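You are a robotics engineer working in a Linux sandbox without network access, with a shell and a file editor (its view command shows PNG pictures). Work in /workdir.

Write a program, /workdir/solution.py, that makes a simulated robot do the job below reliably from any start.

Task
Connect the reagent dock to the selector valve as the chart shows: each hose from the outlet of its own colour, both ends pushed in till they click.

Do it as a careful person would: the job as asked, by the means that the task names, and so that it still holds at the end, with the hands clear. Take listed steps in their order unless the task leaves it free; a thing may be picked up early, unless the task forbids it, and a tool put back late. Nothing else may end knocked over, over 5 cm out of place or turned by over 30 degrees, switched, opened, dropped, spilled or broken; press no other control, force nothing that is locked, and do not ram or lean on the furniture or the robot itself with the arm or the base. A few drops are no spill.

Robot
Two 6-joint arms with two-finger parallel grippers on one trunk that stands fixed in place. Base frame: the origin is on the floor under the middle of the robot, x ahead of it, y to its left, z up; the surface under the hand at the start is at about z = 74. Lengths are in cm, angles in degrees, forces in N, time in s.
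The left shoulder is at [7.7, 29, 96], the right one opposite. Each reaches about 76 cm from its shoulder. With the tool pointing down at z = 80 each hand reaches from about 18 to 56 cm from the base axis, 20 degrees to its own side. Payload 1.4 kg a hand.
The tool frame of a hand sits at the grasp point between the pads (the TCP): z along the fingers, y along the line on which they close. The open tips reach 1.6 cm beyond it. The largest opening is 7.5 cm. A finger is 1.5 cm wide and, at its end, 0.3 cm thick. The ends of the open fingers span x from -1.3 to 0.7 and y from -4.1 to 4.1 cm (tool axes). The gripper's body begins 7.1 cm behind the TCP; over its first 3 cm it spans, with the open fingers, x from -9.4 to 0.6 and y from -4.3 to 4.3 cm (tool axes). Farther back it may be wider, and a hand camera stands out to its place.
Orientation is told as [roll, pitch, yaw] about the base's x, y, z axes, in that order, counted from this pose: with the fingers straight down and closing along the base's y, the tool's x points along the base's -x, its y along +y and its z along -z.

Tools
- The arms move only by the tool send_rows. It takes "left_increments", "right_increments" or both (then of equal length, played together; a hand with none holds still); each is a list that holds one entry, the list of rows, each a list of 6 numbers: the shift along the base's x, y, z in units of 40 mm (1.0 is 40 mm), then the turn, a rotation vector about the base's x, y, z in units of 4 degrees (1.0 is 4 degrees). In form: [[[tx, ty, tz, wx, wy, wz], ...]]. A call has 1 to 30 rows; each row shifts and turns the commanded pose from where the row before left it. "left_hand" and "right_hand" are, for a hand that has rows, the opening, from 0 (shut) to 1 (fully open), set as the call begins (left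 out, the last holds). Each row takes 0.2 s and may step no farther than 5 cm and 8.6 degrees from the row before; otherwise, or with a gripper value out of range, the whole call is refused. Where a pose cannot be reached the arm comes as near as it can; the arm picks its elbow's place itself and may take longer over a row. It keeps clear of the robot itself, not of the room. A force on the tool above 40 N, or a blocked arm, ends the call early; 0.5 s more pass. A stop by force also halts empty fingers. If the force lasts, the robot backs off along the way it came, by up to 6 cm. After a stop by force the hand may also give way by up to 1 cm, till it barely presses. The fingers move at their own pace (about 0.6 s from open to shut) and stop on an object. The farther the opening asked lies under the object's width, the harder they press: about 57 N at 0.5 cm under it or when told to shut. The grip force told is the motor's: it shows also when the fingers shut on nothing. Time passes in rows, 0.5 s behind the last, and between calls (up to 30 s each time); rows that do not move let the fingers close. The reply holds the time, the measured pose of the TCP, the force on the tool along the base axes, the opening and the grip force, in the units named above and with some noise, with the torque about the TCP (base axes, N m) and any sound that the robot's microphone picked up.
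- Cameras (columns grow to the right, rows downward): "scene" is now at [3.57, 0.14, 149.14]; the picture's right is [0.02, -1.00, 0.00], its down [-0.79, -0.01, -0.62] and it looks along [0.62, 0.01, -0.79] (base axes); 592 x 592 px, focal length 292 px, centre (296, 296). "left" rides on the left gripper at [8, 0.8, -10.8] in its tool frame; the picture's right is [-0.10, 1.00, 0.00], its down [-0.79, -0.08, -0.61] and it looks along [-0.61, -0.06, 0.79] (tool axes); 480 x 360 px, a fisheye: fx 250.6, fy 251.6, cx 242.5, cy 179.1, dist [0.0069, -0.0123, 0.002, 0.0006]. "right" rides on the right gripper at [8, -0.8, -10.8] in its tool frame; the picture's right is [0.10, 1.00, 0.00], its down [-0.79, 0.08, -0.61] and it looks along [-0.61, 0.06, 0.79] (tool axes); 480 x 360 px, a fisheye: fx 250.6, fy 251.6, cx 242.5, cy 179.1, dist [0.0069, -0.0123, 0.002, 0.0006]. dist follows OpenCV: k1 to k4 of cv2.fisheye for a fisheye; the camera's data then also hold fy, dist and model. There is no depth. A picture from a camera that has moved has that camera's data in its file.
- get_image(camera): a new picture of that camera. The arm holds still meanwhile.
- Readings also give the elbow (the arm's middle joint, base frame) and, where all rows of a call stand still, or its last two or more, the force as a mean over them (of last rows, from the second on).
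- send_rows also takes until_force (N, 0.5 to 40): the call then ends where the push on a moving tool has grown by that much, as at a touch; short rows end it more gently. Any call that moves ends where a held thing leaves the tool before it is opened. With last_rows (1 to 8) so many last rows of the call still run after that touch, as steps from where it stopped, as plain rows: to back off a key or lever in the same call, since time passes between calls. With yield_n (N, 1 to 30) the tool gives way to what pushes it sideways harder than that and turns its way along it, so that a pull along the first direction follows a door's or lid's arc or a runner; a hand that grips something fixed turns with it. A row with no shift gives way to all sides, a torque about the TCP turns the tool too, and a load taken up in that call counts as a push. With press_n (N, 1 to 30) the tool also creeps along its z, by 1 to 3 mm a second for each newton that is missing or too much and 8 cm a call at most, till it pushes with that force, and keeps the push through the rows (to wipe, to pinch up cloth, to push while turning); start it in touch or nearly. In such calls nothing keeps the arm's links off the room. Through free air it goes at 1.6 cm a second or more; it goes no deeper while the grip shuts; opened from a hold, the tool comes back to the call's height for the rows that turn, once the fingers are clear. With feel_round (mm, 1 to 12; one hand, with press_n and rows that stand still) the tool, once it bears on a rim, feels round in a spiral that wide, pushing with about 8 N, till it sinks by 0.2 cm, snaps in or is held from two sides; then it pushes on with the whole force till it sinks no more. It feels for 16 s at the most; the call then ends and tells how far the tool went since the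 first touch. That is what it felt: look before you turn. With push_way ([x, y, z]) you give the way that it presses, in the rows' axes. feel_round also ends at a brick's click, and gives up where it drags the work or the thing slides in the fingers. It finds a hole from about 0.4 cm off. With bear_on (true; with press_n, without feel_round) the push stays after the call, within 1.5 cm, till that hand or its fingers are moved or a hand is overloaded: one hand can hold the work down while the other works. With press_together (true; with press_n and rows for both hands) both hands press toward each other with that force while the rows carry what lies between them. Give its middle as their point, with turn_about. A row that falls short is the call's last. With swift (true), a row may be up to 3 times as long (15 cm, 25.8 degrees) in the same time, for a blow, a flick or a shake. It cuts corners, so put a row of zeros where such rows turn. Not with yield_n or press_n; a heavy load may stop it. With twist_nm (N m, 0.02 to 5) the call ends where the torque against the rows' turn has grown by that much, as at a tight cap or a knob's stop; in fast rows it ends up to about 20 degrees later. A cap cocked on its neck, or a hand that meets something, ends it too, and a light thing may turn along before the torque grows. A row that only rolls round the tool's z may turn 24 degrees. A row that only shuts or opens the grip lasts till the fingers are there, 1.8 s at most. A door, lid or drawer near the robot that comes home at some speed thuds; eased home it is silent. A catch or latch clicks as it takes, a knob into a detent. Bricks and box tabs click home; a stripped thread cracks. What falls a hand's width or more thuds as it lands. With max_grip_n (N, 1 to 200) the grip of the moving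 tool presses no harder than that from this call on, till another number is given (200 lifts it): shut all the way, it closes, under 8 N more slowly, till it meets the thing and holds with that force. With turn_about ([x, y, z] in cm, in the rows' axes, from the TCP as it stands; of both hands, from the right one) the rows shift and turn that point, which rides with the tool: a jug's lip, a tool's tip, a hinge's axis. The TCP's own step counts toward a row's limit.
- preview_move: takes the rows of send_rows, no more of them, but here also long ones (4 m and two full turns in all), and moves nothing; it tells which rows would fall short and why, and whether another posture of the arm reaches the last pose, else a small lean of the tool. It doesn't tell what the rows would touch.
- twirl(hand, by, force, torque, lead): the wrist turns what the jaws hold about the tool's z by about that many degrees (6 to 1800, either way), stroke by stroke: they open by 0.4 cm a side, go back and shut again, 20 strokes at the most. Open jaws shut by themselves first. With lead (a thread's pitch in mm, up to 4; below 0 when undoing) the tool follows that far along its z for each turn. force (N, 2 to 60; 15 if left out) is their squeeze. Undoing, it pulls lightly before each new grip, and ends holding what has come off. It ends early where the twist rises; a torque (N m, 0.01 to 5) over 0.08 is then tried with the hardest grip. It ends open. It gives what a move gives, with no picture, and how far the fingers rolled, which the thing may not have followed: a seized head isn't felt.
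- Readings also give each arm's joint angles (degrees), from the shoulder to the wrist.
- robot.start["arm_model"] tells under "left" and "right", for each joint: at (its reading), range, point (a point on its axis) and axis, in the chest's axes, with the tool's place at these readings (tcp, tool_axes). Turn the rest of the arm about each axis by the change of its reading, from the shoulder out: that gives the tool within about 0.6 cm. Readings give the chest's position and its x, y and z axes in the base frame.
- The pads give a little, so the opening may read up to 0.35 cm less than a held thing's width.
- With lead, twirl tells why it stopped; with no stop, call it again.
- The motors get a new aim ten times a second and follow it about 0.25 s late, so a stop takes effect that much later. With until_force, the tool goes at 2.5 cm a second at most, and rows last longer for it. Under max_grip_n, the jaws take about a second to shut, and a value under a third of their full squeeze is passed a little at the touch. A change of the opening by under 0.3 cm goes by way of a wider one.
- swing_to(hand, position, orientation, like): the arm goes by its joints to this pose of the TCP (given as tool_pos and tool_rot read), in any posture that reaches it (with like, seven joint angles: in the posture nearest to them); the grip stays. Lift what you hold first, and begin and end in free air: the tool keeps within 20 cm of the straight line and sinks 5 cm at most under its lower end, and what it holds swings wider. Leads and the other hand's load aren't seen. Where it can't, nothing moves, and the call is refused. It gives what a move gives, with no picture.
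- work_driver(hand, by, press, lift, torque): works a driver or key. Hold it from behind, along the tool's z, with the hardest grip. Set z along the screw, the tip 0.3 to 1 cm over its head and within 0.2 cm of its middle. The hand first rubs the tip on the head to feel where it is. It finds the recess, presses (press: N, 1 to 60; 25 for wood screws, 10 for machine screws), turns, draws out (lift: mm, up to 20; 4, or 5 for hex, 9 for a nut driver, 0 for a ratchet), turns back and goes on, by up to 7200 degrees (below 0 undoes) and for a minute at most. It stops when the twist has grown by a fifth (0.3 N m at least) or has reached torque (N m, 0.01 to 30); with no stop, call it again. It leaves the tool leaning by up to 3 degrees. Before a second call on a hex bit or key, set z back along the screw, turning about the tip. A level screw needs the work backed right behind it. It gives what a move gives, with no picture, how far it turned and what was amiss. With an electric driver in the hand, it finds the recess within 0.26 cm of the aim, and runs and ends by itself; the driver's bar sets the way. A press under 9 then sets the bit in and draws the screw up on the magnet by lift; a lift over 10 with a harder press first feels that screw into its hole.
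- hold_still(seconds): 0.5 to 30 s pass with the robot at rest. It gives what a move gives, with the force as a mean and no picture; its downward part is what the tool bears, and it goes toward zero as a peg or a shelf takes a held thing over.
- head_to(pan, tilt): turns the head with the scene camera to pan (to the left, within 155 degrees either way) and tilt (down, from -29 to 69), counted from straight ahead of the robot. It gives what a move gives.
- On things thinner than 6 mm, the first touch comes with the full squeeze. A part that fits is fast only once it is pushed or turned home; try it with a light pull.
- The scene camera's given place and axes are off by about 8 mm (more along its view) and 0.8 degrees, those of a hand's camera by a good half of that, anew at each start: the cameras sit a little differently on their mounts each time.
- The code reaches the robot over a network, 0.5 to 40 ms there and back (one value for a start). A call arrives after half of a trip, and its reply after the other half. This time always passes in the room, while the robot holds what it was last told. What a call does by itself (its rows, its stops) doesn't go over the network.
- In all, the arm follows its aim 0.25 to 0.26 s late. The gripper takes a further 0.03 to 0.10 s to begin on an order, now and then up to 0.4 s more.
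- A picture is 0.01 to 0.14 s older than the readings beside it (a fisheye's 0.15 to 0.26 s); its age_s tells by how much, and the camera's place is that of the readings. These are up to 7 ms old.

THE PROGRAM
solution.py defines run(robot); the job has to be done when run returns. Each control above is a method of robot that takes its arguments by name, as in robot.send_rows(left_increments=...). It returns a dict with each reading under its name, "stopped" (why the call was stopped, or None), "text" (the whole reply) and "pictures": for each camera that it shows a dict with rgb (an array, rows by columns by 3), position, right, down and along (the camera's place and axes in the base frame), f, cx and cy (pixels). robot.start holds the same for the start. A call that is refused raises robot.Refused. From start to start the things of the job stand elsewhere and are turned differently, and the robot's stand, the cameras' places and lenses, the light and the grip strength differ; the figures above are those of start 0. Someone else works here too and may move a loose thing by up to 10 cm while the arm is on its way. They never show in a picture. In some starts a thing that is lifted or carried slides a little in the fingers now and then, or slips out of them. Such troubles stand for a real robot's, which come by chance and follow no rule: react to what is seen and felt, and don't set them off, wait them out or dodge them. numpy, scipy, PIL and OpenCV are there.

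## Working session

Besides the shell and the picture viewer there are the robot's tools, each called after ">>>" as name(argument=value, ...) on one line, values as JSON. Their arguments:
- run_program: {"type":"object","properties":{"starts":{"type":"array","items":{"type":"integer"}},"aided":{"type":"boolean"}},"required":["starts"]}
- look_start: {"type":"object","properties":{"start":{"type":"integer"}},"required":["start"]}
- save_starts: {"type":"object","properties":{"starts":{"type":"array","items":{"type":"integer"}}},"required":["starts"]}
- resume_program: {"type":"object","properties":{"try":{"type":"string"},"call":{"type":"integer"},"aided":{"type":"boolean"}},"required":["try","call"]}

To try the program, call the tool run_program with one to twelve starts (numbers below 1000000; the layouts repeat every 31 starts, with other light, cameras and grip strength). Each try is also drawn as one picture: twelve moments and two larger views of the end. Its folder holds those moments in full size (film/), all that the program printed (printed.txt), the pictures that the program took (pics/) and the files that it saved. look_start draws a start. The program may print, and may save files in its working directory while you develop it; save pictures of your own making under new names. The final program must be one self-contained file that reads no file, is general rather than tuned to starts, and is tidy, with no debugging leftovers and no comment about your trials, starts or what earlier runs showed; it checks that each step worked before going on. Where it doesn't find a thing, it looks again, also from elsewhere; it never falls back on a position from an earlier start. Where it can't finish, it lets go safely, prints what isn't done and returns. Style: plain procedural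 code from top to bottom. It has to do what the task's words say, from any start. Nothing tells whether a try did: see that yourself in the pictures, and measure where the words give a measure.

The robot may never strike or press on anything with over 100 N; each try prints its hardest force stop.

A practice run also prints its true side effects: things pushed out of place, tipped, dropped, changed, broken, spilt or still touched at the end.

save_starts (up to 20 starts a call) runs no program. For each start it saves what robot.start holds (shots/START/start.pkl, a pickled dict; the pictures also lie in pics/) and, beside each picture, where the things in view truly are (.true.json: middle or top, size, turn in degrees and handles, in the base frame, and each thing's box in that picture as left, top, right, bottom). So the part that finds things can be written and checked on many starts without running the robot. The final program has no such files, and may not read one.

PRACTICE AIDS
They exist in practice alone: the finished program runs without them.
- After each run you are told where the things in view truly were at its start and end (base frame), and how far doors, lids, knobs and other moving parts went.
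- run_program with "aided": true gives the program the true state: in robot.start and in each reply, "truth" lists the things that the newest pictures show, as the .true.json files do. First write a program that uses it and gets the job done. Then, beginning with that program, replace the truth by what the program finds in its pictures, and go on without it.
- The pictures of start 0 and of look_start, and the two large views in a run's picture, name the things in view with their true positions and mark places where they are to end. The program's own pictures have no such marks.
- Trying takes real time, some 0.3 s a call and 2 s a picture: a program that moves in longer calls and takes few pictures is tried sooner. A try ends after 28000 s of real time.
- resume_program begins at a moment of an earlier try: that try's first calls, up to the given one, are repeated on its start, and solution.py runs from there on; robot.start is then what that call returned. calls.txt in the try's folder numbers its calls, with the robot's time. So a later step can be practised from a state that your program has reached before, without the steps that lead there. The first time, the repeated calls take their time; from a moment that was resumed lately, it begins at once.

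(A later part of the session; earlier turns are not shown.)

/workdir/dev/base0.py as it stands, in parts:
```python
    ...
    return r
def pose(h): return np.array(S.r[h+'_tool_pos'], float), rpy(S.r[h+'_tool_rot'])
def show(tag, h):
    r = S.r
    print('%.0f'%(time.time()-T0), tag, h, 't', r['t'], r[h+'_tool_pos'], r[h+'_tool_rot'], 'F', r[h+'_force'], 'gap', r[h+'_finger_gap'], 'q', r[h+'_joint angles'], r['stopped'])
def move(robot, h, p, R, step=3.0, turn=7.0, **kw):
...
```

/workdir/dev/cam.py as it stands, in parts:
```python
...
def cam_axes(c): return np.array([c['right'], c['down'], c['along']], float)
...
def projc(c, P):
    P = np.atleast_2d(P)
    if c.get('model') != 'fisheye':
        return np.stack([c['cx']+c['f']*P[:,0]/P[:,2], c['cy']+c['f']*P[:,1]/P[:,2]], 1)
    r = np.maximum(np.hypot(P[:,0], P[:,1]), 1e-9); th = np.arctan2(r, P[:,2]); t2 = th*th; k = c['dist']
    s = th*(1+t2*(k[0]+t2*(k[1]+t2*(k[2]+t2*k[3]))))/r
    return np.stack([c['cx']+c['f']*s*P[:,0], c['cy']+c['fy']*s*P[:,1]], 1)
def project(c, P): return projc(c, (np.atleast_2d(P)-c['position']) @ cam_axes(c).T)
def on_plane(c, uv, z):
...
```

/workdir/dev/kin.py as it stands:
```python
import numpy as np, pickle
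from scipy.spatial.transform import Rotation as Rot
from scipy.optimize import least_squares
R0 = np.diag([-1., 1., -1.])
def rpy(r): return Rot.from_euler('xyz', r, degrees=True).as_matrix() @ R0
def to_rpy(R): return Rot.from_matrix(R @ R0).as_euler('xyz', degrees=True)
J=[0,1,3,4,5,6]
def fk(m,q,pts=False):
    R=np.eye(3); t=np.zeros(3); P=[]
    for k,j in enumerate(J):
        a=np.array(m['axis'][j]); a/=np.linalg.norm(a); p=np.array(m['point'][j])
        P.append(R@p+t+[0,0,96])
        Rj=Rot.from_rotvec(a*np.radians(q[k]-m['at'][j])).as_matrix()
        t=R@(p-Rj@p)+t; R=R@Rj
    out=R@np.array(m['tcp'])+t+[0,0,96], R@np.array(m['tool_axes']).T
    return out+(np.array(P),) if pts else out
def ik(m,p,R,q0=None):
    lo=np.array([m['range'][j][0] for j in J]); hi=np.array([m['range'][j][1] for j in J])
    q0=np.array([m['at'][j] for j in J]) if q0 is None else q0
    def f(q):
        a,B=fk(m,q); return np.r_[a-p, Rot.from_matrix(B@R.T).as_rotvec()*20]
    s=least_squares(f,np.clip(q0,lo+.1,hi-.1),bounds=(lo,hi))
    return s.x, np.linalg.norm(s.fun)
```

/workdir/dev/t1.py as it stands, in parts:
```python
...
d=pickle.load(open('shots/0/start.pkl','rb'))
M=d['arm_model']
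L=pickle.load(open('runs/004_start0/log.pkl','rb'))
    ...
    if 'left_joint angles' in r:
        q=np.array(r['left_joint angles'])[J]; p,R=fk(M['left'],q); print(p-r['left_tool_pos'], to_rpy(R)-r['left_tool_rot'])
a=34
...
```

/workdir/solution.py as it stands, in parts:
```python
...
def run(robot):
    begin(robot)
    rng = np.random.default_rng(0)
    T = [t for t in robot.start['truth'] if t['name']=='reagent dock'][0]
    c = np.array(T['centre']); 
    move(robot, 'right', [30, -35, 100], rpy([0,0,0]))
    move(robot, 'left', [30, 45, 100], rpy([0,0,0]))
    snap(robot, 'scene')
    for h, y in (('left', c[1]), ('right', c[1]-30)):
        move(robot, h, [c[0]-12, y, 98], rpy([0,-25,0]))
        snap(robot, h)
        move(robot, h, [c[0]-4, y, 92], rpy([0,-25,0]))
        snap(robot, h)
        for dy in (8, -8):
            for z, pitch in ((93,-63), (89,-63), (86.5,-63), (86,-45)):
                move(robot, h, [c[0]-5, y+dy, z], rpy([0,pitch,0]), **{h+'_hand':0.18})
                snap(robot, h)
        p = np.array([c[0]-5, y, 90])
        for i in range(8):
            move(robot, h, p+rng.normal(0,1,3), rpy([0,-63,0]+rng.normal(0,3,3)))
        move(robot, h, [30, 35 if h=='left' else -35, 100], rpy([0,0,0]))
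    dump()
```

View /workdir/v/a.png

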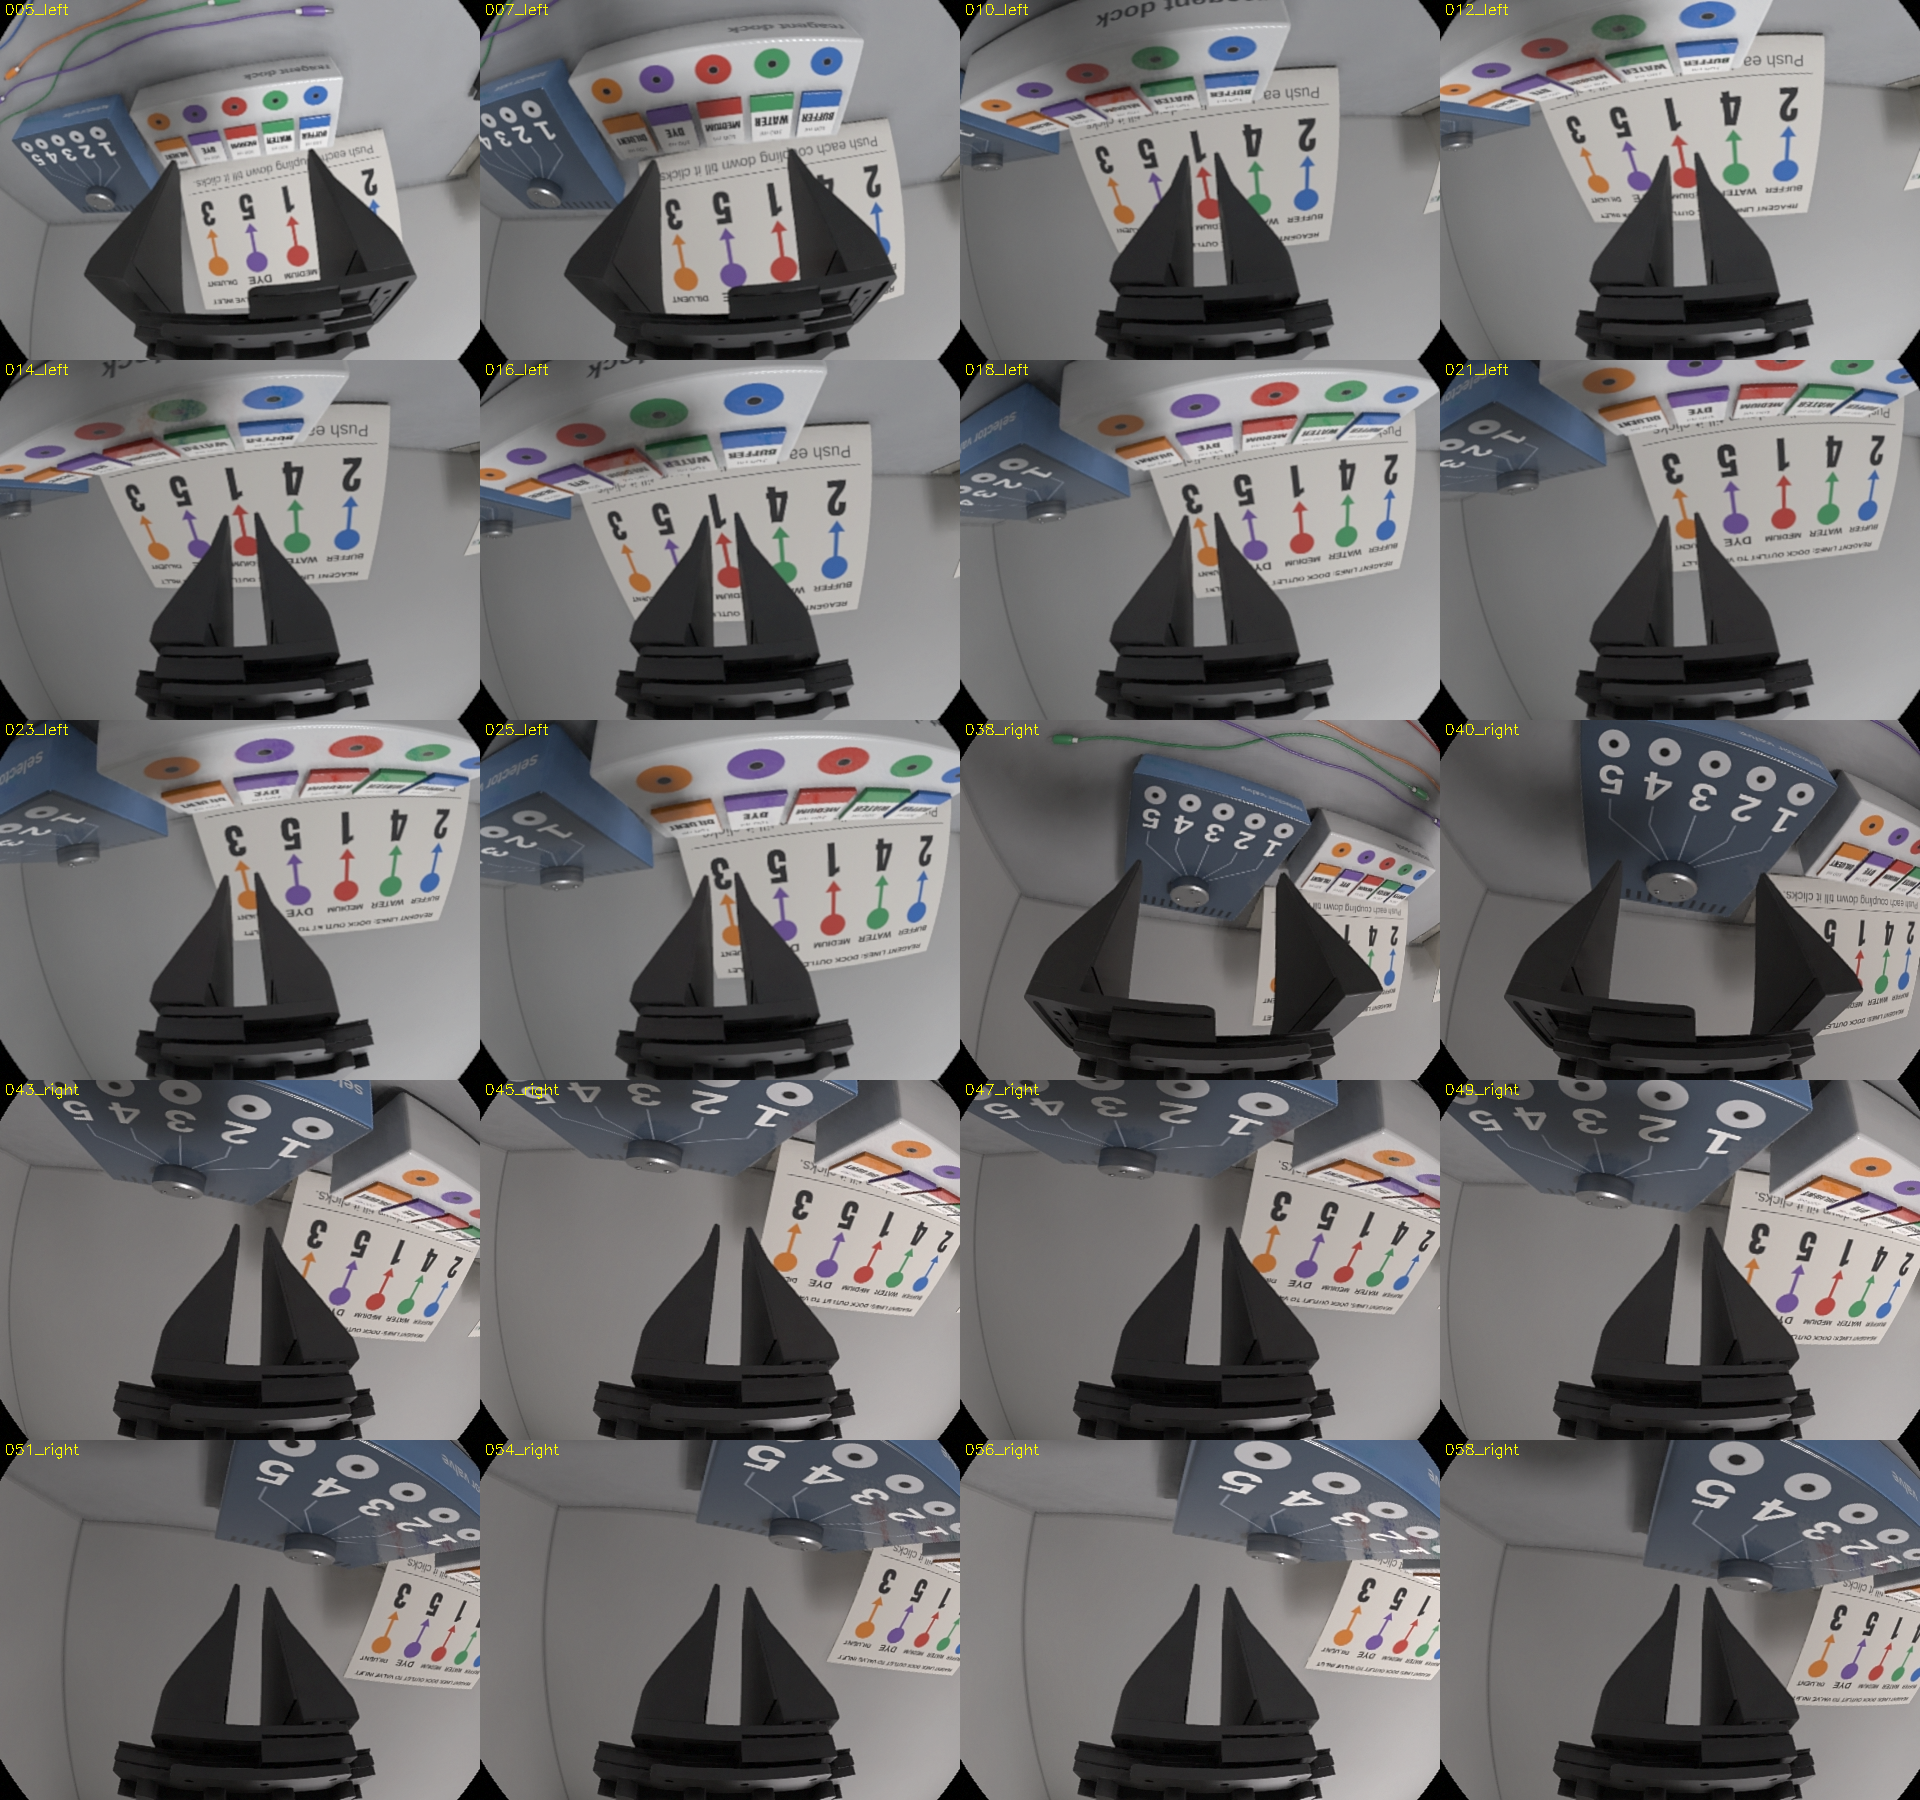

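```bash
cd /workdir; cat > dev/t2.py <<'EOF'
import sys; sys.path.insert(0,'dev')
from kin import *
np.set_printoptions(precision=2,suppress=True,linewidth=200)
def jac(m,q):
    p,R=fk(m,q); Jm=np.zeros((6,6))
    for k in range(6):
        d=np.zeros(6); d[k]=1e-3
        a,B=fk(m,q+d); Jm[:3,k]=(a-p)/100/np.radians(1e-3); Jm[3:,k]=Rot.from_matrix(B@R.T).as_rotvec()/np.radians(1e-3)
    return Jm
import matplotlib; matplotlib.use('Agg'); import matplotlib.pyplot as plt
fig,ax=plt.subplots(2,6,figsize=(20,8))
for s in (0,3,5):
  L=pickle.load(open(f'runs/009_start{s}/log.pkl','rb')); M=L[0][1]['arm_model']
  for hi,h in enumerate(('left','right')):
    X=[];Y=[];D=[];qp=None
    for t,r in L:
        if 'cmd' in r and r['cmd'][0]==h:
            q=np.array(r[h+'_joint angles'])[J]
            qc,e=ik(M[h],*r['cmd'][1],q)
            tau=jac(M[h],q).T@np.r_[r[h+'_force'],r[h+'_torque']]
            if qp is not None: X.append(qc-q);Y.append(tau);D.append(q-qp)
            qp=q
            if s==0 and h=='right': print(e, qc-q, tau, [l for l in r['text'].split('\n') if 'short' in l or 'reach' in l])
    X=np.array(X);Y=np.array(Y)
    for k in range(6): ax[hi,k].plot(X[:,k],Y[:,k],'.')
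    print(s,h,[ (np.polyfit(np.radians(X[:,k]),-Y[:,k],1)) for k in range(6)])
plt.tight_layout();plt.savefig('v/a.png',dpi=70)
EOF
python3 dev/t2.py
```

```text
Traceback (most recent call last):
  File "/workdir/dev/t2.py", line 10, in <module>
    import matplotlib; matplotlib.use('Agg'); import matplotlib.pyplot as plt
    ^^^^^^^^^^^^^^^^^
ModuleNotFoundError: No module named 'matplotlib'
```

View /workdir/v/a.png

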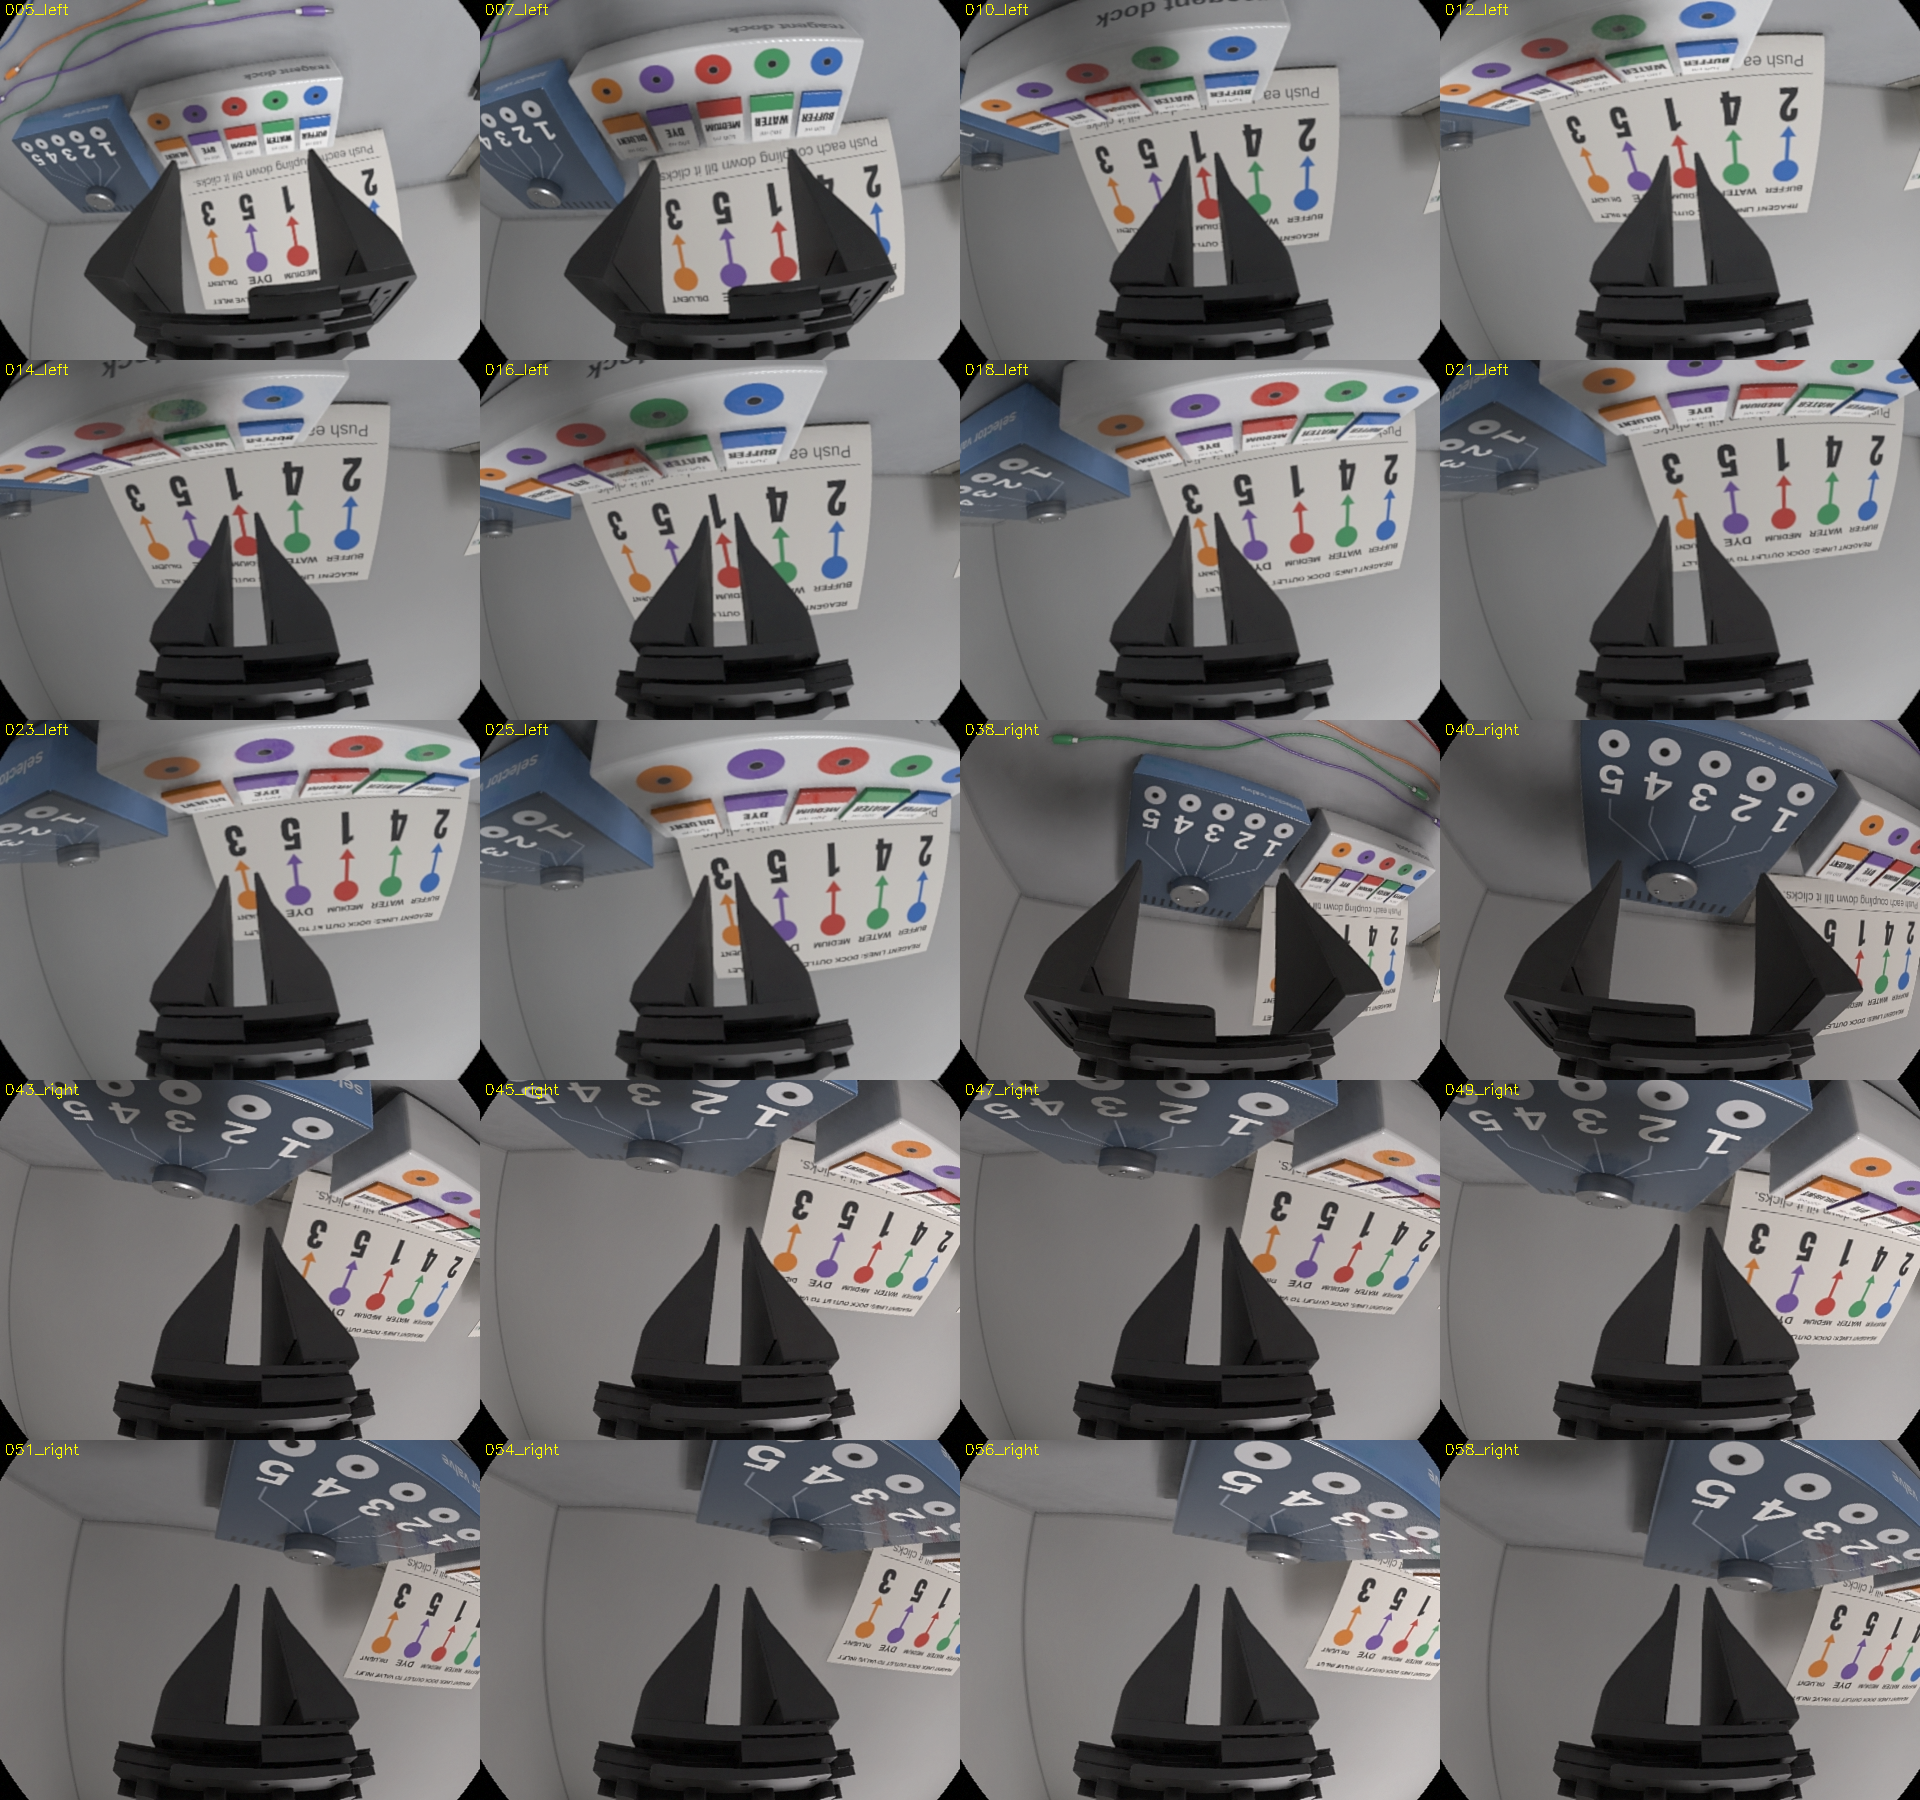

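```bash
cd /workdir; python3 - <<'EOF'
s=open('dev/t2.py').read()
s='\n'.join(l for l in s.split('\n') if 'plt' not in l and 'ax[' not in l)
s=s.replace("if s==0 and h=='right': print(e, qc-q, tau,","if s==0 and h=='left': print(np.round(q-(qp0 if qp0 is not None else q),1), qc-q, tau,").replace("            if qp is not None:","            qp0=qp\n            if qp is not None:")
open('dev/t2.py','w').write(s)
EOF
python3 dev/t2.py; python3 -c "
import pickle
L=pickle.load(open('runs/009_start0/log.pkl','rb'))
for t,r in L:
    if r['stopped']: print(r['stopped'])
ks=set()
for t,r in L:
    for l in r['text'].split('\n'):
        k=l.split(':')[0]
        if k not in ks: ks.add(k); print(l[:250]) if not k.startswith(('left_','right_','chest')) else 0
"
```

```text
[0. 0. 0. 0. 0. 0.] [-0.25  1.27 -1.89  1.82 -0.89 -1.45] [ 0.05  0.82  2.74  1.68 -0.23  0.3 ] []
[ 43.3  10.1  -8.2 -23.4   4.5  39.5] [ 0.32  0.83 -0.75 -1.52  1.3   1.48] [-0.3   1.77  3.64  2.57  0.07 -0.27] []
[ -2.1  19.  -15.5  -4.2   0.2   0. ] [-0.26  1.27 -1.23 -1.04  0.   -0.98] [ 0.5   2.29  4.55  3.56 -0.19 -0.  ] []
[ -8.8 -24.   57.3 -67.5  -0.6 -10. ] [-0.09 -2.23  1.25 -4.34 -0.8  -0.96] [ 0.93  0.89 -1.64 -0.91 -0.35  0.18] []
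[  0.    2.    4.1 -10.9  -0.3  -0.2] [-0.09  1.62  0.83 -2.97 -0.5  -0.76] [ 0.42 -0.97 -0.47 -0.17 -0.08  0.11] []
[ 0.   4.5  1.4 -5.5  0.1  0. ] [-0.09  1.45  1.   -3.37 -0.6  -0.76] [ 0.3  -1.35 -1.26 -0.59 -0.01  0.13] []
[ -0.1   2.3 -16.1  27.   -0.6   0. ] [-0.49  1.47 -0.96  3.37 -1.22  0.08] [ 0.42  0.52  2.64  1.47 -0.01  0.02] []
[23.3 -1.3  0.3 -5.5 18.8  9.9] [ 0.24 -0.9  -1.32 -2.43  1.94  0.9 ] [-0.54  2.27  2.16  1.09  0.04 -0.21] []
[ 0.1  2.3  1.3 -8.2  1.3  0.4] [ 0.14  1.7   0.94 -2.69  0.64  0.5 ] [-0.49 -2.01 -1.49 -0.61  0.24 -0.19] []
[ 0.   4.   1.4 -4.9  0.   0. ] [ 0.14  1.31  1.06 -2.93  0.64  0.5 ] [-0.07 -1.71 -1.44 -0.62  0.08 -0.14] []
[ -2.    3.2 -16.9  27.1  -5.1   4.5] [-0.45  1.34 -0.57  3.2  -1.37  1.05] [-0.39  0.01  2.6   1.75  0.45 -0.25] []
[ -7.5 -10.8  23.9 -26.3  -0.3  -7.8] [-0.61 -1.87  0.79 -2.99 -1.41 -1.45] [ 1.22  0.72 -1.59 -0.73 -0.62  0.24] []
[-4.5  0.2  0.3 -5.5 -7.6 -2.7] [-0.3   0.92  0.77 -2.09 -2.49 -1.27] [ 0.26 -1.06 -1.47 -0.64 -0.07  0.15] []
[ 3.1 -2.   7.9 -2.4  0.3 -0.1] [ 0.29 -1.63  0.93 -2.56  1.13  0.08] [ 0.18  1.11 -1.08 -0.32 -0.29  0.03] []
[ 0.1  0.  -6.4  1.5  7.8  0.5] [ 0.44  1.62 -0.95  1.78  1.64  0.79] [-1.3  -0.58  1.52  0.6   0.63 -0.24] []
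[-0.9  1.3  0.   0.6 -5.9 -0.2] [-0.58  1.44 -1.01 -0.51 -1.42 -0.2 ] [ 0.34 -0.44  2.1   0.94  0.14  0.03] []
[ 2.  -0.2 -0.1  3.7  4.2  1.2] [ 0.59 -1.8  -0.06  1.59  1.59  1.1 ] [-0.59  1.92  0.36  0.13 -0.07 -0.08] []
[ 2.6  0.  -0.1 -0.6  8.6  1.8] [ 0.5  -1.06  0.23 -1.68  1.89  0.92] [-0.03  0.96 -0.51 -0.13 -0.32 -0.11] []
[-4.3  0.1 -8.8  9.3 -6.4  0.8] [-0.26  1.44 -0.6   2.75 -1.89  0.8 ] [-0.73 -0.26  2.1   1.08  0.59 -0.23] []
[-26.1 -15.1 -19.2  94.8 -19.1 -19.4] [-0.59 -1.58 -0.27  1.76 -0.79 -1.79] [ 0.27  0.73  0.75 -0.23 -0.14  0.14] []
0 left [array([51.49,  0.04]), array([29.85, -0.4 ]), array([117.81,  -0.61]), array([-13.15,  -0.63]), array([ 0.08, -0.  ]), array([8.64, 0.04])]
0 right [array([76.08, -0.07]), array([17.45, -0.28]), array([111.86,  -0.24]), array([-20.71,  -0.64]), array([-5.85,  0.04]), array([9.98, 0.04])]
3 left [array([49.51,  0.  ]), array([24.83, -0.28]), array([110.98,   0.01]), array([-14.47,  -0.63]), array([ 0.1, -0. ]), array([8.72, 0.03])]
3 right [array([76.49,  0.08]), array([13.29, -0.27]), array([109.97,  -0.36]), array([-14.95,  -0.68]), array([-8.3 ,  0.02]), array([8.54, 0.04])]
5 left [array([69.63, -0.02]), array([28.73, -0.26]), array([112.6 ,  -0.02]), array([-14.53,  -0.62]), array([-0.06, -0.  ]), array([9.22, 0.06])]
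5 right [array([55.78,  0.13]), array([12.22, -0.09]), array([104.02,  -0.23]), array([-16.43,  -0.58]), array([-9.92,  0.  ]), array([9.07, 0.04])]
t: 0.0
head pan, tilt: [1.0, 51.9]
right joints allow a turn about the tool's z of: [130.0, -110.0]
left joints allow a turn about the tool's z of: [90.0, -150.0]
taken
```

```bash
cd /workdir; cat > dev/t3.py <<'EOF'
import sys; sys.path.insert(0,'dev')
from kin import *
from cam import *
import cv2
from scipy.ndimage import map_coordinates
np.set_printoptions(precision=2,suppress=True,linewidth=200)
TOP=80.2
DEV={'dock':(5.3,1.6),'valve':(4.3,1.3)}
def feat(rgb,kind):
    a=rgb.astype(np.float32)
    if kind=='valve': return a[...,0]/np.percentile(a[...,0],95)
    a=a/np.median(a.reshape(-1,3),0)
    return (a.max(2)-a.min(2))/(a.mean(2)+.1)
def rect(c,img,x0,x1,y0,y1,z,res):
    X,Y=np.meshgrid(np.arange(x0,x1,res),np.arange(y0,y1,res),indexing='ij')
    uv=project(c,np.stack([X.ravel(),Y.ravel(),np.full(X.size,z)],1)).reshape(*X.shape,2).astype(np.float32)
    return cv2.remap(img,uv[...,0],uv[...,1],cv2.INTER_LINEAR,borderValue=np.nan)
def coarse(c,kind,ctr,yaw):
    pitch,rad=DEV[kind]; F=feat(c['rgb'],kind); F=cv2.GaussianBlur(F,(0,0),1)
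    ang=np.linspace(0,2*np.pi,10,endpoint=False); u=np.stack([np.cos(ang),np.sin(ang),0*ang],1)
    best=(-9,)
    A=cam_axes(c)
    for dyaw in range(-6,7,2):
      for dz in (-1,0,1):
        row=np.array([-np.sin(np.radians(yaw+dyaw)),np.cos(np.radians(yaw+dyaw)),0])
        C=ctr+np.arange(-2,3)[:,None]*pitch*row+[0,0,dz]
        uvi=project(c,(C[:,None]+u*rad*.7).reshape(-1,3)); uvo=project(c,(C[:,None]+u*rad*1.35).reshape(-1,3))
        D=np.mgrid[-30:31:2,-40:41:2].reshape(2,-1).T
        def s(uv):
            q=uv[None]+D[:,None]; return map_coordinates(F,[q[...,1],q[...,0]],order=1,cval=np.nan).reshape(len(D),5,10)
        sc=np.nan_to_num(np.minimum(s(uvi)-s(uvo),.4)).mean((1,2)); i=sc.argmax()
        if sc[i]>best[0]: best=(sc[i],C,D[i])
    return best
def fit(c,kind,ctr,yaw,free_rad=False,dbg=None):
    pitch,rad=DEV[kind]
    sc,C,D=coarse(c,kind,ctr,yaw)
    F=feat(c['rgb'],kind)
    row=np.array([-np.sin(np.radians(yaw)),np.cos(np.radians(yaw)),0])
    C0=ctr+np.arange(-2,3)[:,None]*pitch*row
    A=cam_axes(c); o=np.array(c['position'])
    def pr(x,P): return projc(c,(P-o-x[:3])@Rot.from_rotvec(x[3:6],degrees=True).as_matrix()@A.T)
    tgt=project(c,C)+D
    x=least_squares(lambda x:np.r_[(pr(x,C0)-tgt).ravel(),x[:3]/1,x[3:6]/3],np.zeros(6)).x
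    x=np.r_[x,0,0]
    ang=np.linspace(0,2*np.pi,40,endpoint=False); u=np.stack([np.cos(ang),np.sin(ang),0*ang],1)
    CC=np.repeat(C0,40,0); U=np.tile(u,(5,1)); Tn=np.cross([0,0,1],U)
    for w in (7,4,2.5,2):
        uv=pr(x,CC+U*(rad+x[7])); t=pr(x,CC+U*(rad+x[7])+Tn*.01)-uv; n=np.stack([t[:,1],-t[:,0]],1); n/=np.linalg.norm(n,axis=1,keepdims=True)
        n*=np.sign(((uv-pr(x,CC))*n).sum(1))[:,None]
        s=np.arange(-w-1,w+1.01,.25); q=uv[:,None]+n[:,None]*s[None,:,None]
        v=map_coordinates(F,[q[...,1],q[...,0]],order=1,cval=np.nan)
        g=v[:,:-8]-v[:,8:]; ok=np.isfinite(g).all(1); g=np.nan_to_num(g); k=g.argmax(1); gm=g.max(1)
        wt=np.maximum(g-.6*gm[:,None],0)*(abs(np.arange(g.shape[1])-k[:,None])<8); off=(wt*s[4:-4]).sum(1)/(wt.sum(1)+1e-9)
        ok&=(gm>.08)&(k>0)&(k<g.shape[1]-1); e=uv+n*off[:,None]
        def res(x): return np.r_[(((pr(x,CC+U*(rad+x[7]))-e)*n).sum(1)+x[6])[ok]/.5,x[:3]/1.5,x[3:6]/5,x[6]/.5,x[7]/(1 if free_rad else 1e-4)]
        sol=least_squares(res,x,loss='cauchy'); x=sol.x
    if dbg is not None:
        a=cv2.resize(c['rgb'][...,::-1],None,fx=2,fy=2)
        for p,k in zip(e,ok): 
            if k: cv2.circle(a,tuple(int(v) for v in p*2+.5),1,(0,255,255),-1)
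        dbg.append(a)
    return x,ok.sum(),np.median(abs(sol.fun[:-8]))*.5
if __name__=='__main__':
  for s in map(int,sys.argv[1:]):
    L=pickle.load(open(f'runs/009_start{s}/log.pkl','rb'))
    T={t['name']:t for _,r in L for t in r.get('truth',[])}
    print('start',s,T['selector valve']['centre'],T['selector valve']['yaw'])
    dbg=[]
    for tag,r in L:
        if 'left_tool_pos' in r: last=r
        if tag in('left','right'):
            kind='dock' if tag=='left' else 'valve'; t=T['reagent dock' if tag=='left' else 'selector valve']
            yaw=t['yaw']+90; ctr=np.array(t['centre'])+(-3.95 if tag=='left' else -11.2)*np.array([np.cos(np.radians(yaw)),np.sin(np.radians(yaw)),0]); ctr[2]=TOP
            c=r['pictures'][tag]; x,n,e=fit(c,kind,ctr,yaw,last[tag+'_tool_rot'][1]>-30,dbg)
            p=np.array(last[tag+'_tool_pos']); o=c['position']; dp=Rot.from_rotvec(x[3:6],degrees=True).apply(p-o)+o+x[:3]-p
            print(tag,p,last[tag+'_tool_rot'],'dtcp',dp,'drot',x[3:6],x[6:],n,round(e,2))
EOF
python3 dev/t3.py 0 5 3
```

```text
start 0 [65.2, -11.0, 78.2] -96.0
left [46.03 19.34 97.98] [-0.2, -23.3, -1.4] dtcp [-1.2   1.19 -0.66] drot [ 1.47  3.38 -0.84] [ 0.15 -0.08] 200 0.05
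left [54.16 19.06 92.28] [-0.1, -24.0, 0.7] dtcp [-0.68  0.32 -0.13] drot [ 1.11  3.09 -0.27] [-0.02 -0.03] 200 0.05
left [53.29 27.28 90.67] [0.0, -57.7, 1.1] dtcp [-0.37 -0.31 -2.27] drot [0.62 8.17 0.11] [-0.26  0.  ] 200 0.09
left [53.92 27.16 89.89] [-0.7, -62.6, 1.4] dtcp [ 0.58  0.19 -0.74] drot [0.77 3.69 0.08] [-0.22  0.  ] 186 0.11
left [53.92 27.09 87.14] [-0.6, -62.1, 1.3] dtcp [1.   0.18 0.23] drot [0.64 1.83 0.12] [-0.15  0.  ] 183 0.12
left [54.86 26.93 87.52] [0.8, -49.0, -0.3] dtcp [ 1.33  0.23 -0.39] drot [ 0.61 -1.53  0.16] [-0.18  0.  ] 187 0.12
left [52.75 11.46 90.49] [3.8, -58.3, -5.2] dtcp [ 0.74  1.63 -2.11] drot [ 2.37  4.36 -0.47] [-0.2  0. ] 200 0.08
left [53.96 11.08 90.15] [0.4, -62.7, -1.1] dtcp [ 0.99  0.65 -0.12] drot [ 2.5   2.68 -0.02] [-0.18  0.  ] 133 0.06
left [54.02 11.11 87.32] [0.9, -62.3, -1.4] dtcp [1.24 0.45 0.48] drot [ 1.96  1.55 -0.05] [-0.19  0.  ] 180 0.09
left [54.88 10.74 87.63] [0.0, -49.0, -0.2] dtcp [ 1.24  0.25 -0.59] drot [ 1.95 -1.66 -0.23] [-0.18  0.  ] 180 0.09
right [ 46.02 -11.06  98.2 ] [0.6, -23.5, 1.4] dtcp [ 0.35 -1.79 -0.25] drot [-1.96  3.58  3.25] [0.26 0.01] 200 0.06
right [ 54.75 -10.74  92.42] [0.4, -25.4, -0.7] dtcp [ 0.38 -0.84  0.13] drot [-1.98  2.83  2.93] [0.12 0.03] 200 0.06
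right [53.3  -2.79 90.34] [-1.9, -58.3, 2.6] dtcp [ 1.24 -1.85 -1.87] drot [ -0.54  10.24 -14.97] [-0.37 -0.  ] 86 0.55
right [54.1  -2.48 90.56] [3.4, -63.1, -2.6] dtcp [ 2.   -1.78 -1.17] drot [ -2.53   9.62 -18.58] [-0.46 -0.  ] 73 0.41
right [53.88 -2.64 87.36] [1.9, -62.3, -1.2] dtcp [ 0.52 -0.53  1.47] drot [-2.38  5.21 -5.36] [-0.94 -0.  ] 47 0.7
right [54.84 -2.77 87.85] [0.8, -49.2, -0.8] dtcp [ 2.7  -0.84 -0.42] drot [ -4.52   0.63 -13.42] [-1.  0.] 84 0.17
right [ 53.75 -19.2   91.86] [-1.5, -60.6, -0.7] dtcp [ 0.95 -0.27 -1.74] drot [-3.65  5.27  1.67] [0.37 0.  ] 172 0.08
right [ 53.87 -19.11  89.76] [-0.3, -62.5, -1.1] dtcp [ 1.21  0.54 -1.12] drot [-0.36  5.62  5.66] [-0.22 -0.  ] 98 0.3
right [ 53.84 -19.1   87.24] [-0.4, -62.3, -0.9] dtcp [ 1.29  0.89 -0.2 ] drot [-1.01  4.78  4.76] [-0.48  0.  ] 109 0.34
right [ 54.59 -18.93  87.54] [-0.7, -49.1, 0.5] dtcp [ 0.4   0.02 -0.55] drot [-0.75  5.26  3.59] [-0.24  0.  ] 108 0.45
start 5 [60.1, -14.0, 78.2] -89.0
left [39.14 15.28 97.84] [-0.2, -22.9, -1.5] dtcp [-0.16  0.33  0.09] drot [ 0.68  1.92 -2.41] [ 0.08 -0.03] 200 0.05
left [47.19 15.28 92.09] [0.6, -23.6, 0.7] dtcp [ 0.23 -0.63  0.5 ] drot [ 0.38  1.76 -1.73] [-0.1  0. ] 200 0.05
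left [46.5  22.55 91.18] [-0.2, -58.3, 0.1] dtcp [-0.09 -0.78 -0.74] drot [ 1.15  5.71 -1.64] [-0.05  0.  ] 200 0.08
left [46.91 22.55 88.96] [-1.0, -61.6, 0.6] dtcp [ 0.63 -0.56  0.33] drot [ 1.34  1.94 -1.73] [-0.05  0.  ] 200 0.1
left [47.2  22.6  86.66] [-1.2, -62.2, 1.0] dtcp [ 0.54 -0.51  0.06] drot [ 1.44  2.22 -1.63] [-0.05  0.  ] 191 0.11
left [48.12 22.87 87.3 ] [0.8, -49.1, -0.8] dtcp [ 1.39 -0.63  0.67] drot [ 0.84 -1.76 -1.6 ] [-0.01  0.  ] 194 0.1
left [46.65  7.2  92.98] [1.1, -61.7, -2.5] dtcp [-2.02 -1.11 -3.26] drot [  0.78 -12.6   -3.42] [1.07 0.  ] 63 0.23
left [47.1   7.02 89.42] [1.5, -62.0, -2.3] dtcp [ 0.91 -0.46  0.89] drot [ 2.09  0.72 -1.46] [-0.04  0.  ] 97 0.05
left [47.15  6.95 86.87] [1.5, -62.0, -2.3] dtcp [ 1.21 -0.64  1.23] drot [ 1.5   0.4  -1.47] [-0.02  0.  ] 180 0.08
left [47.96  6.68 87.34] [-0.8, -48.8, 0.5] dtcp [ 1.58 -0.91  0.88] drot [ 1.14 -2.18 -1.46] [0.01 0.  ] 179 0.09
right [ 38.96 -15.37  97.76] [-0.1, -22.5, 1.4] dtcp [-0.55 -1.27  0.33] drot [-3.84  5.25 -1.9 ] [0.21 0.03] 200 0.06
right [ 46.88 -15.26  91.95] [-1.0, -23.5, -0.3] dtcp [-0.3   0.08  0.68] drot [-3.15  2.89 -2.79] [0.17 0.04] 200 0.05
right [47.02 -6.89 91.53] [-1.3, -59.8, 1.5] dtcp [-0.08 -0.4  -1.7 ] drot [-3.14  5.05 -2.21] [0.44 0.  ] 200 0.07
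right [47.21 -6.98 89.61] [1.4, -62.4, -1.4] dtcp [ 0.77 -0.16 -0.18] drot [-1.8   2.07 -3.14] [0.44 0.  ] 200 0.08
right [47.17 -6.96 86.96] [0.9, -62.1, -0.9] dtcp [ 1.06 -0.01  0.23] drot [-1.18  1.44 -3.13] [0.32 0.  ] 200 0.07
right [47.94 -6.7  87.36] [0.8, -49.0, -0.2] dtcp [1.39 0.35 0.28] drot [-1.7  -1.91 -3.29] [0.41 0.  ] 200 0.08
right [ 47.24 -23.19  91.99] [-0.8, -60.6, -1.1] dtcp [ 0.1   0.63 -1.78] drot [-0.15  5.37 -3.74] [0.5 0. ] 200 0.06
right [ 47.08 -22.97  89.24] [-0.1, -61.7, -0.4] dtcp [ 0.64  0.14 -0.34] drot [ 0.07  3.47 -2.84] [0.46 0.  ] 196 0.08
right [ 47.11 -22.96  86.63] [-0.2, -61.5, -0.3] dtcp [1.01 0.26 0.15] drot [ 0.28  2.65 -2.93] [0.37 0.  ] 191 0.09
right [ 48.17 -22.9   87.32] [-0.7, -49.2, 0.9] dtcp [-0.86  0.26 -0.37] drot [ 0.54  5.2  -0.86] [0.35 0.  ] 119 0.34
start 3 [58.8, -10.0, 78.2] -90.0
left [39.22 18.38 97.59] [0.1, -22.3, -1.6] dtcp [-1.01 -0.1   0.86] drot [-0.23 -3.01 -2.26] [ 0.01 -0.06] 200 0.04
left [47.25 18.51 91.94] [0.7, -23.3, 0.7] dtcp [-1.17 -0.44  1.16] drot [-0.04 -3.03 -1.22] [-0.02 -0.03] 200 0.05
left [46.91 26.04 91.27] [-0.2, -58.3, 1.4] dtcp [-1.27 -0.82  0.17] drot [ 0.58  2.11 -1.26] [-0.22  0.  ] 186 0.09
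left [47.13 25.98 89.19] [-0.7, -61.4, 1.4] dtcp [-0.34 -0.07  1.61] drot [ 0.56 -3.15 -0.89] [-0.24  0.  ] 148 0.11
left [47.29 26.02 86.55] [-0.4, -61.2, 1.1] dtcp [-0.11 -0.2   2.29] drot [ 0.62 -4.39 -0.84] [-0.14  0.  ] 196 0.15
left [48.46 25.89 87.35] [0.6, -49.0, -0.5] dtcp [ 0.38 -0.15  1.68] drot [ 0.45 -7.43 -0.87] [-0.19  0.  ] 194 0.11
left [46.53 10.06 92.03] [2.9, -60.5, -4.6] dtcp [-0.87  0.42 -0.18] drot [ 0.54 -0.61 -1.53] [-0.16  0.  ] 113 0.04
left [47.21  9.84 89.63] [1.9, -61.9, -2.9] dtcp [-2.7   0.84 -0.74] drot [  1.75 -11.96   2.65] [1.22 0.  ] 76 0.17
left [47.2   9.83 86.87] [2.1, -61.8, -3.0] dtcp [-0.27 -0.82  2.51] drot [-0.85 -4.16 -0.92] [-0.16  0.  ] 178 0.07
left [48.21  9.76 87.36] [-0.5, -49.0, 0.2] dtcp [ 0.17 -1.02  1.69] drot [-0.71 -7.5  -0.79] [-0.15  0.  ] 178 0.06
right [ 39.46 -12.43  97.88] [-0.1, -22.4, 1.7] dtcp [-1.27 -0.39  0.7 ] drot [ 0.9  -0.09  0.69] [0.03 0.03] 200 0.05
right [ 47.46 -12.39  91.95] [-1.0, -23.7, -0.6] dtcp [-0.96  0.35  0.99] drot [ 1.   -1.25 -0.03] [0.11 0.02] 200 0.07
right [46.98 -3.99 91.03] [-2.3, -58.7, 3.1] dtcp [-1.1  -0.06 -0.54] drot [-0.17  1.03  0.95] [0.4 0. ] 175 0.08
right [47.44 -3.88 89.69] [1.5, -62.2, -1.0] dtcp [-0.5   0.26  0.83] drot [ 0.7  -1.78  0.54] [0.32 0.  ] 119 0.06
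right [47.43 -3.88 86.99] [1.1, -62.0, -0.6] dtcp [-0.15  0.5   1.25] drot [ 1.36 -2.47  0.45] [0.33 0.  ] 200 0.07
right [48.23 -3.67 87.52] [0.8, -49.1, -0.4] dtcp [0.16 0.78 0.97] drot [ 1.42 -4.66  0.21] [0.4 0. ] 200 0.08
right [ 47.55 -20.1   92.21] [-1.3, -60.9, -0.8] dtcp [-0.75  0.32 -0.15] drot [ 0.78 -0.45  0.09] [0.3 0. ] 127 0.06
right [ 47.29 -19.99  89.13] [-0.9, -61.7, 0.0] dtcp [-0.46  0.03  0.99] drot [ 0.76 -1.86  0.84] [0.28 0.  ] 173 0.09
right [ 47.29 -20.    86.66] [-0.9, -61.8, 0.0] dtcp [-0.13  0.13  1.39] drot [ 1.02 -2.69  0.95] [0.24 0.  ] 184 0.08
right [ 48.47 -19.94  87.45] [-0.8, -49.4, 0.8] dtcp [0.2  0.22 1.1 ] drot [ 1.01 -5.21  0.56] [0.31 0.  ] 187 0.09
```

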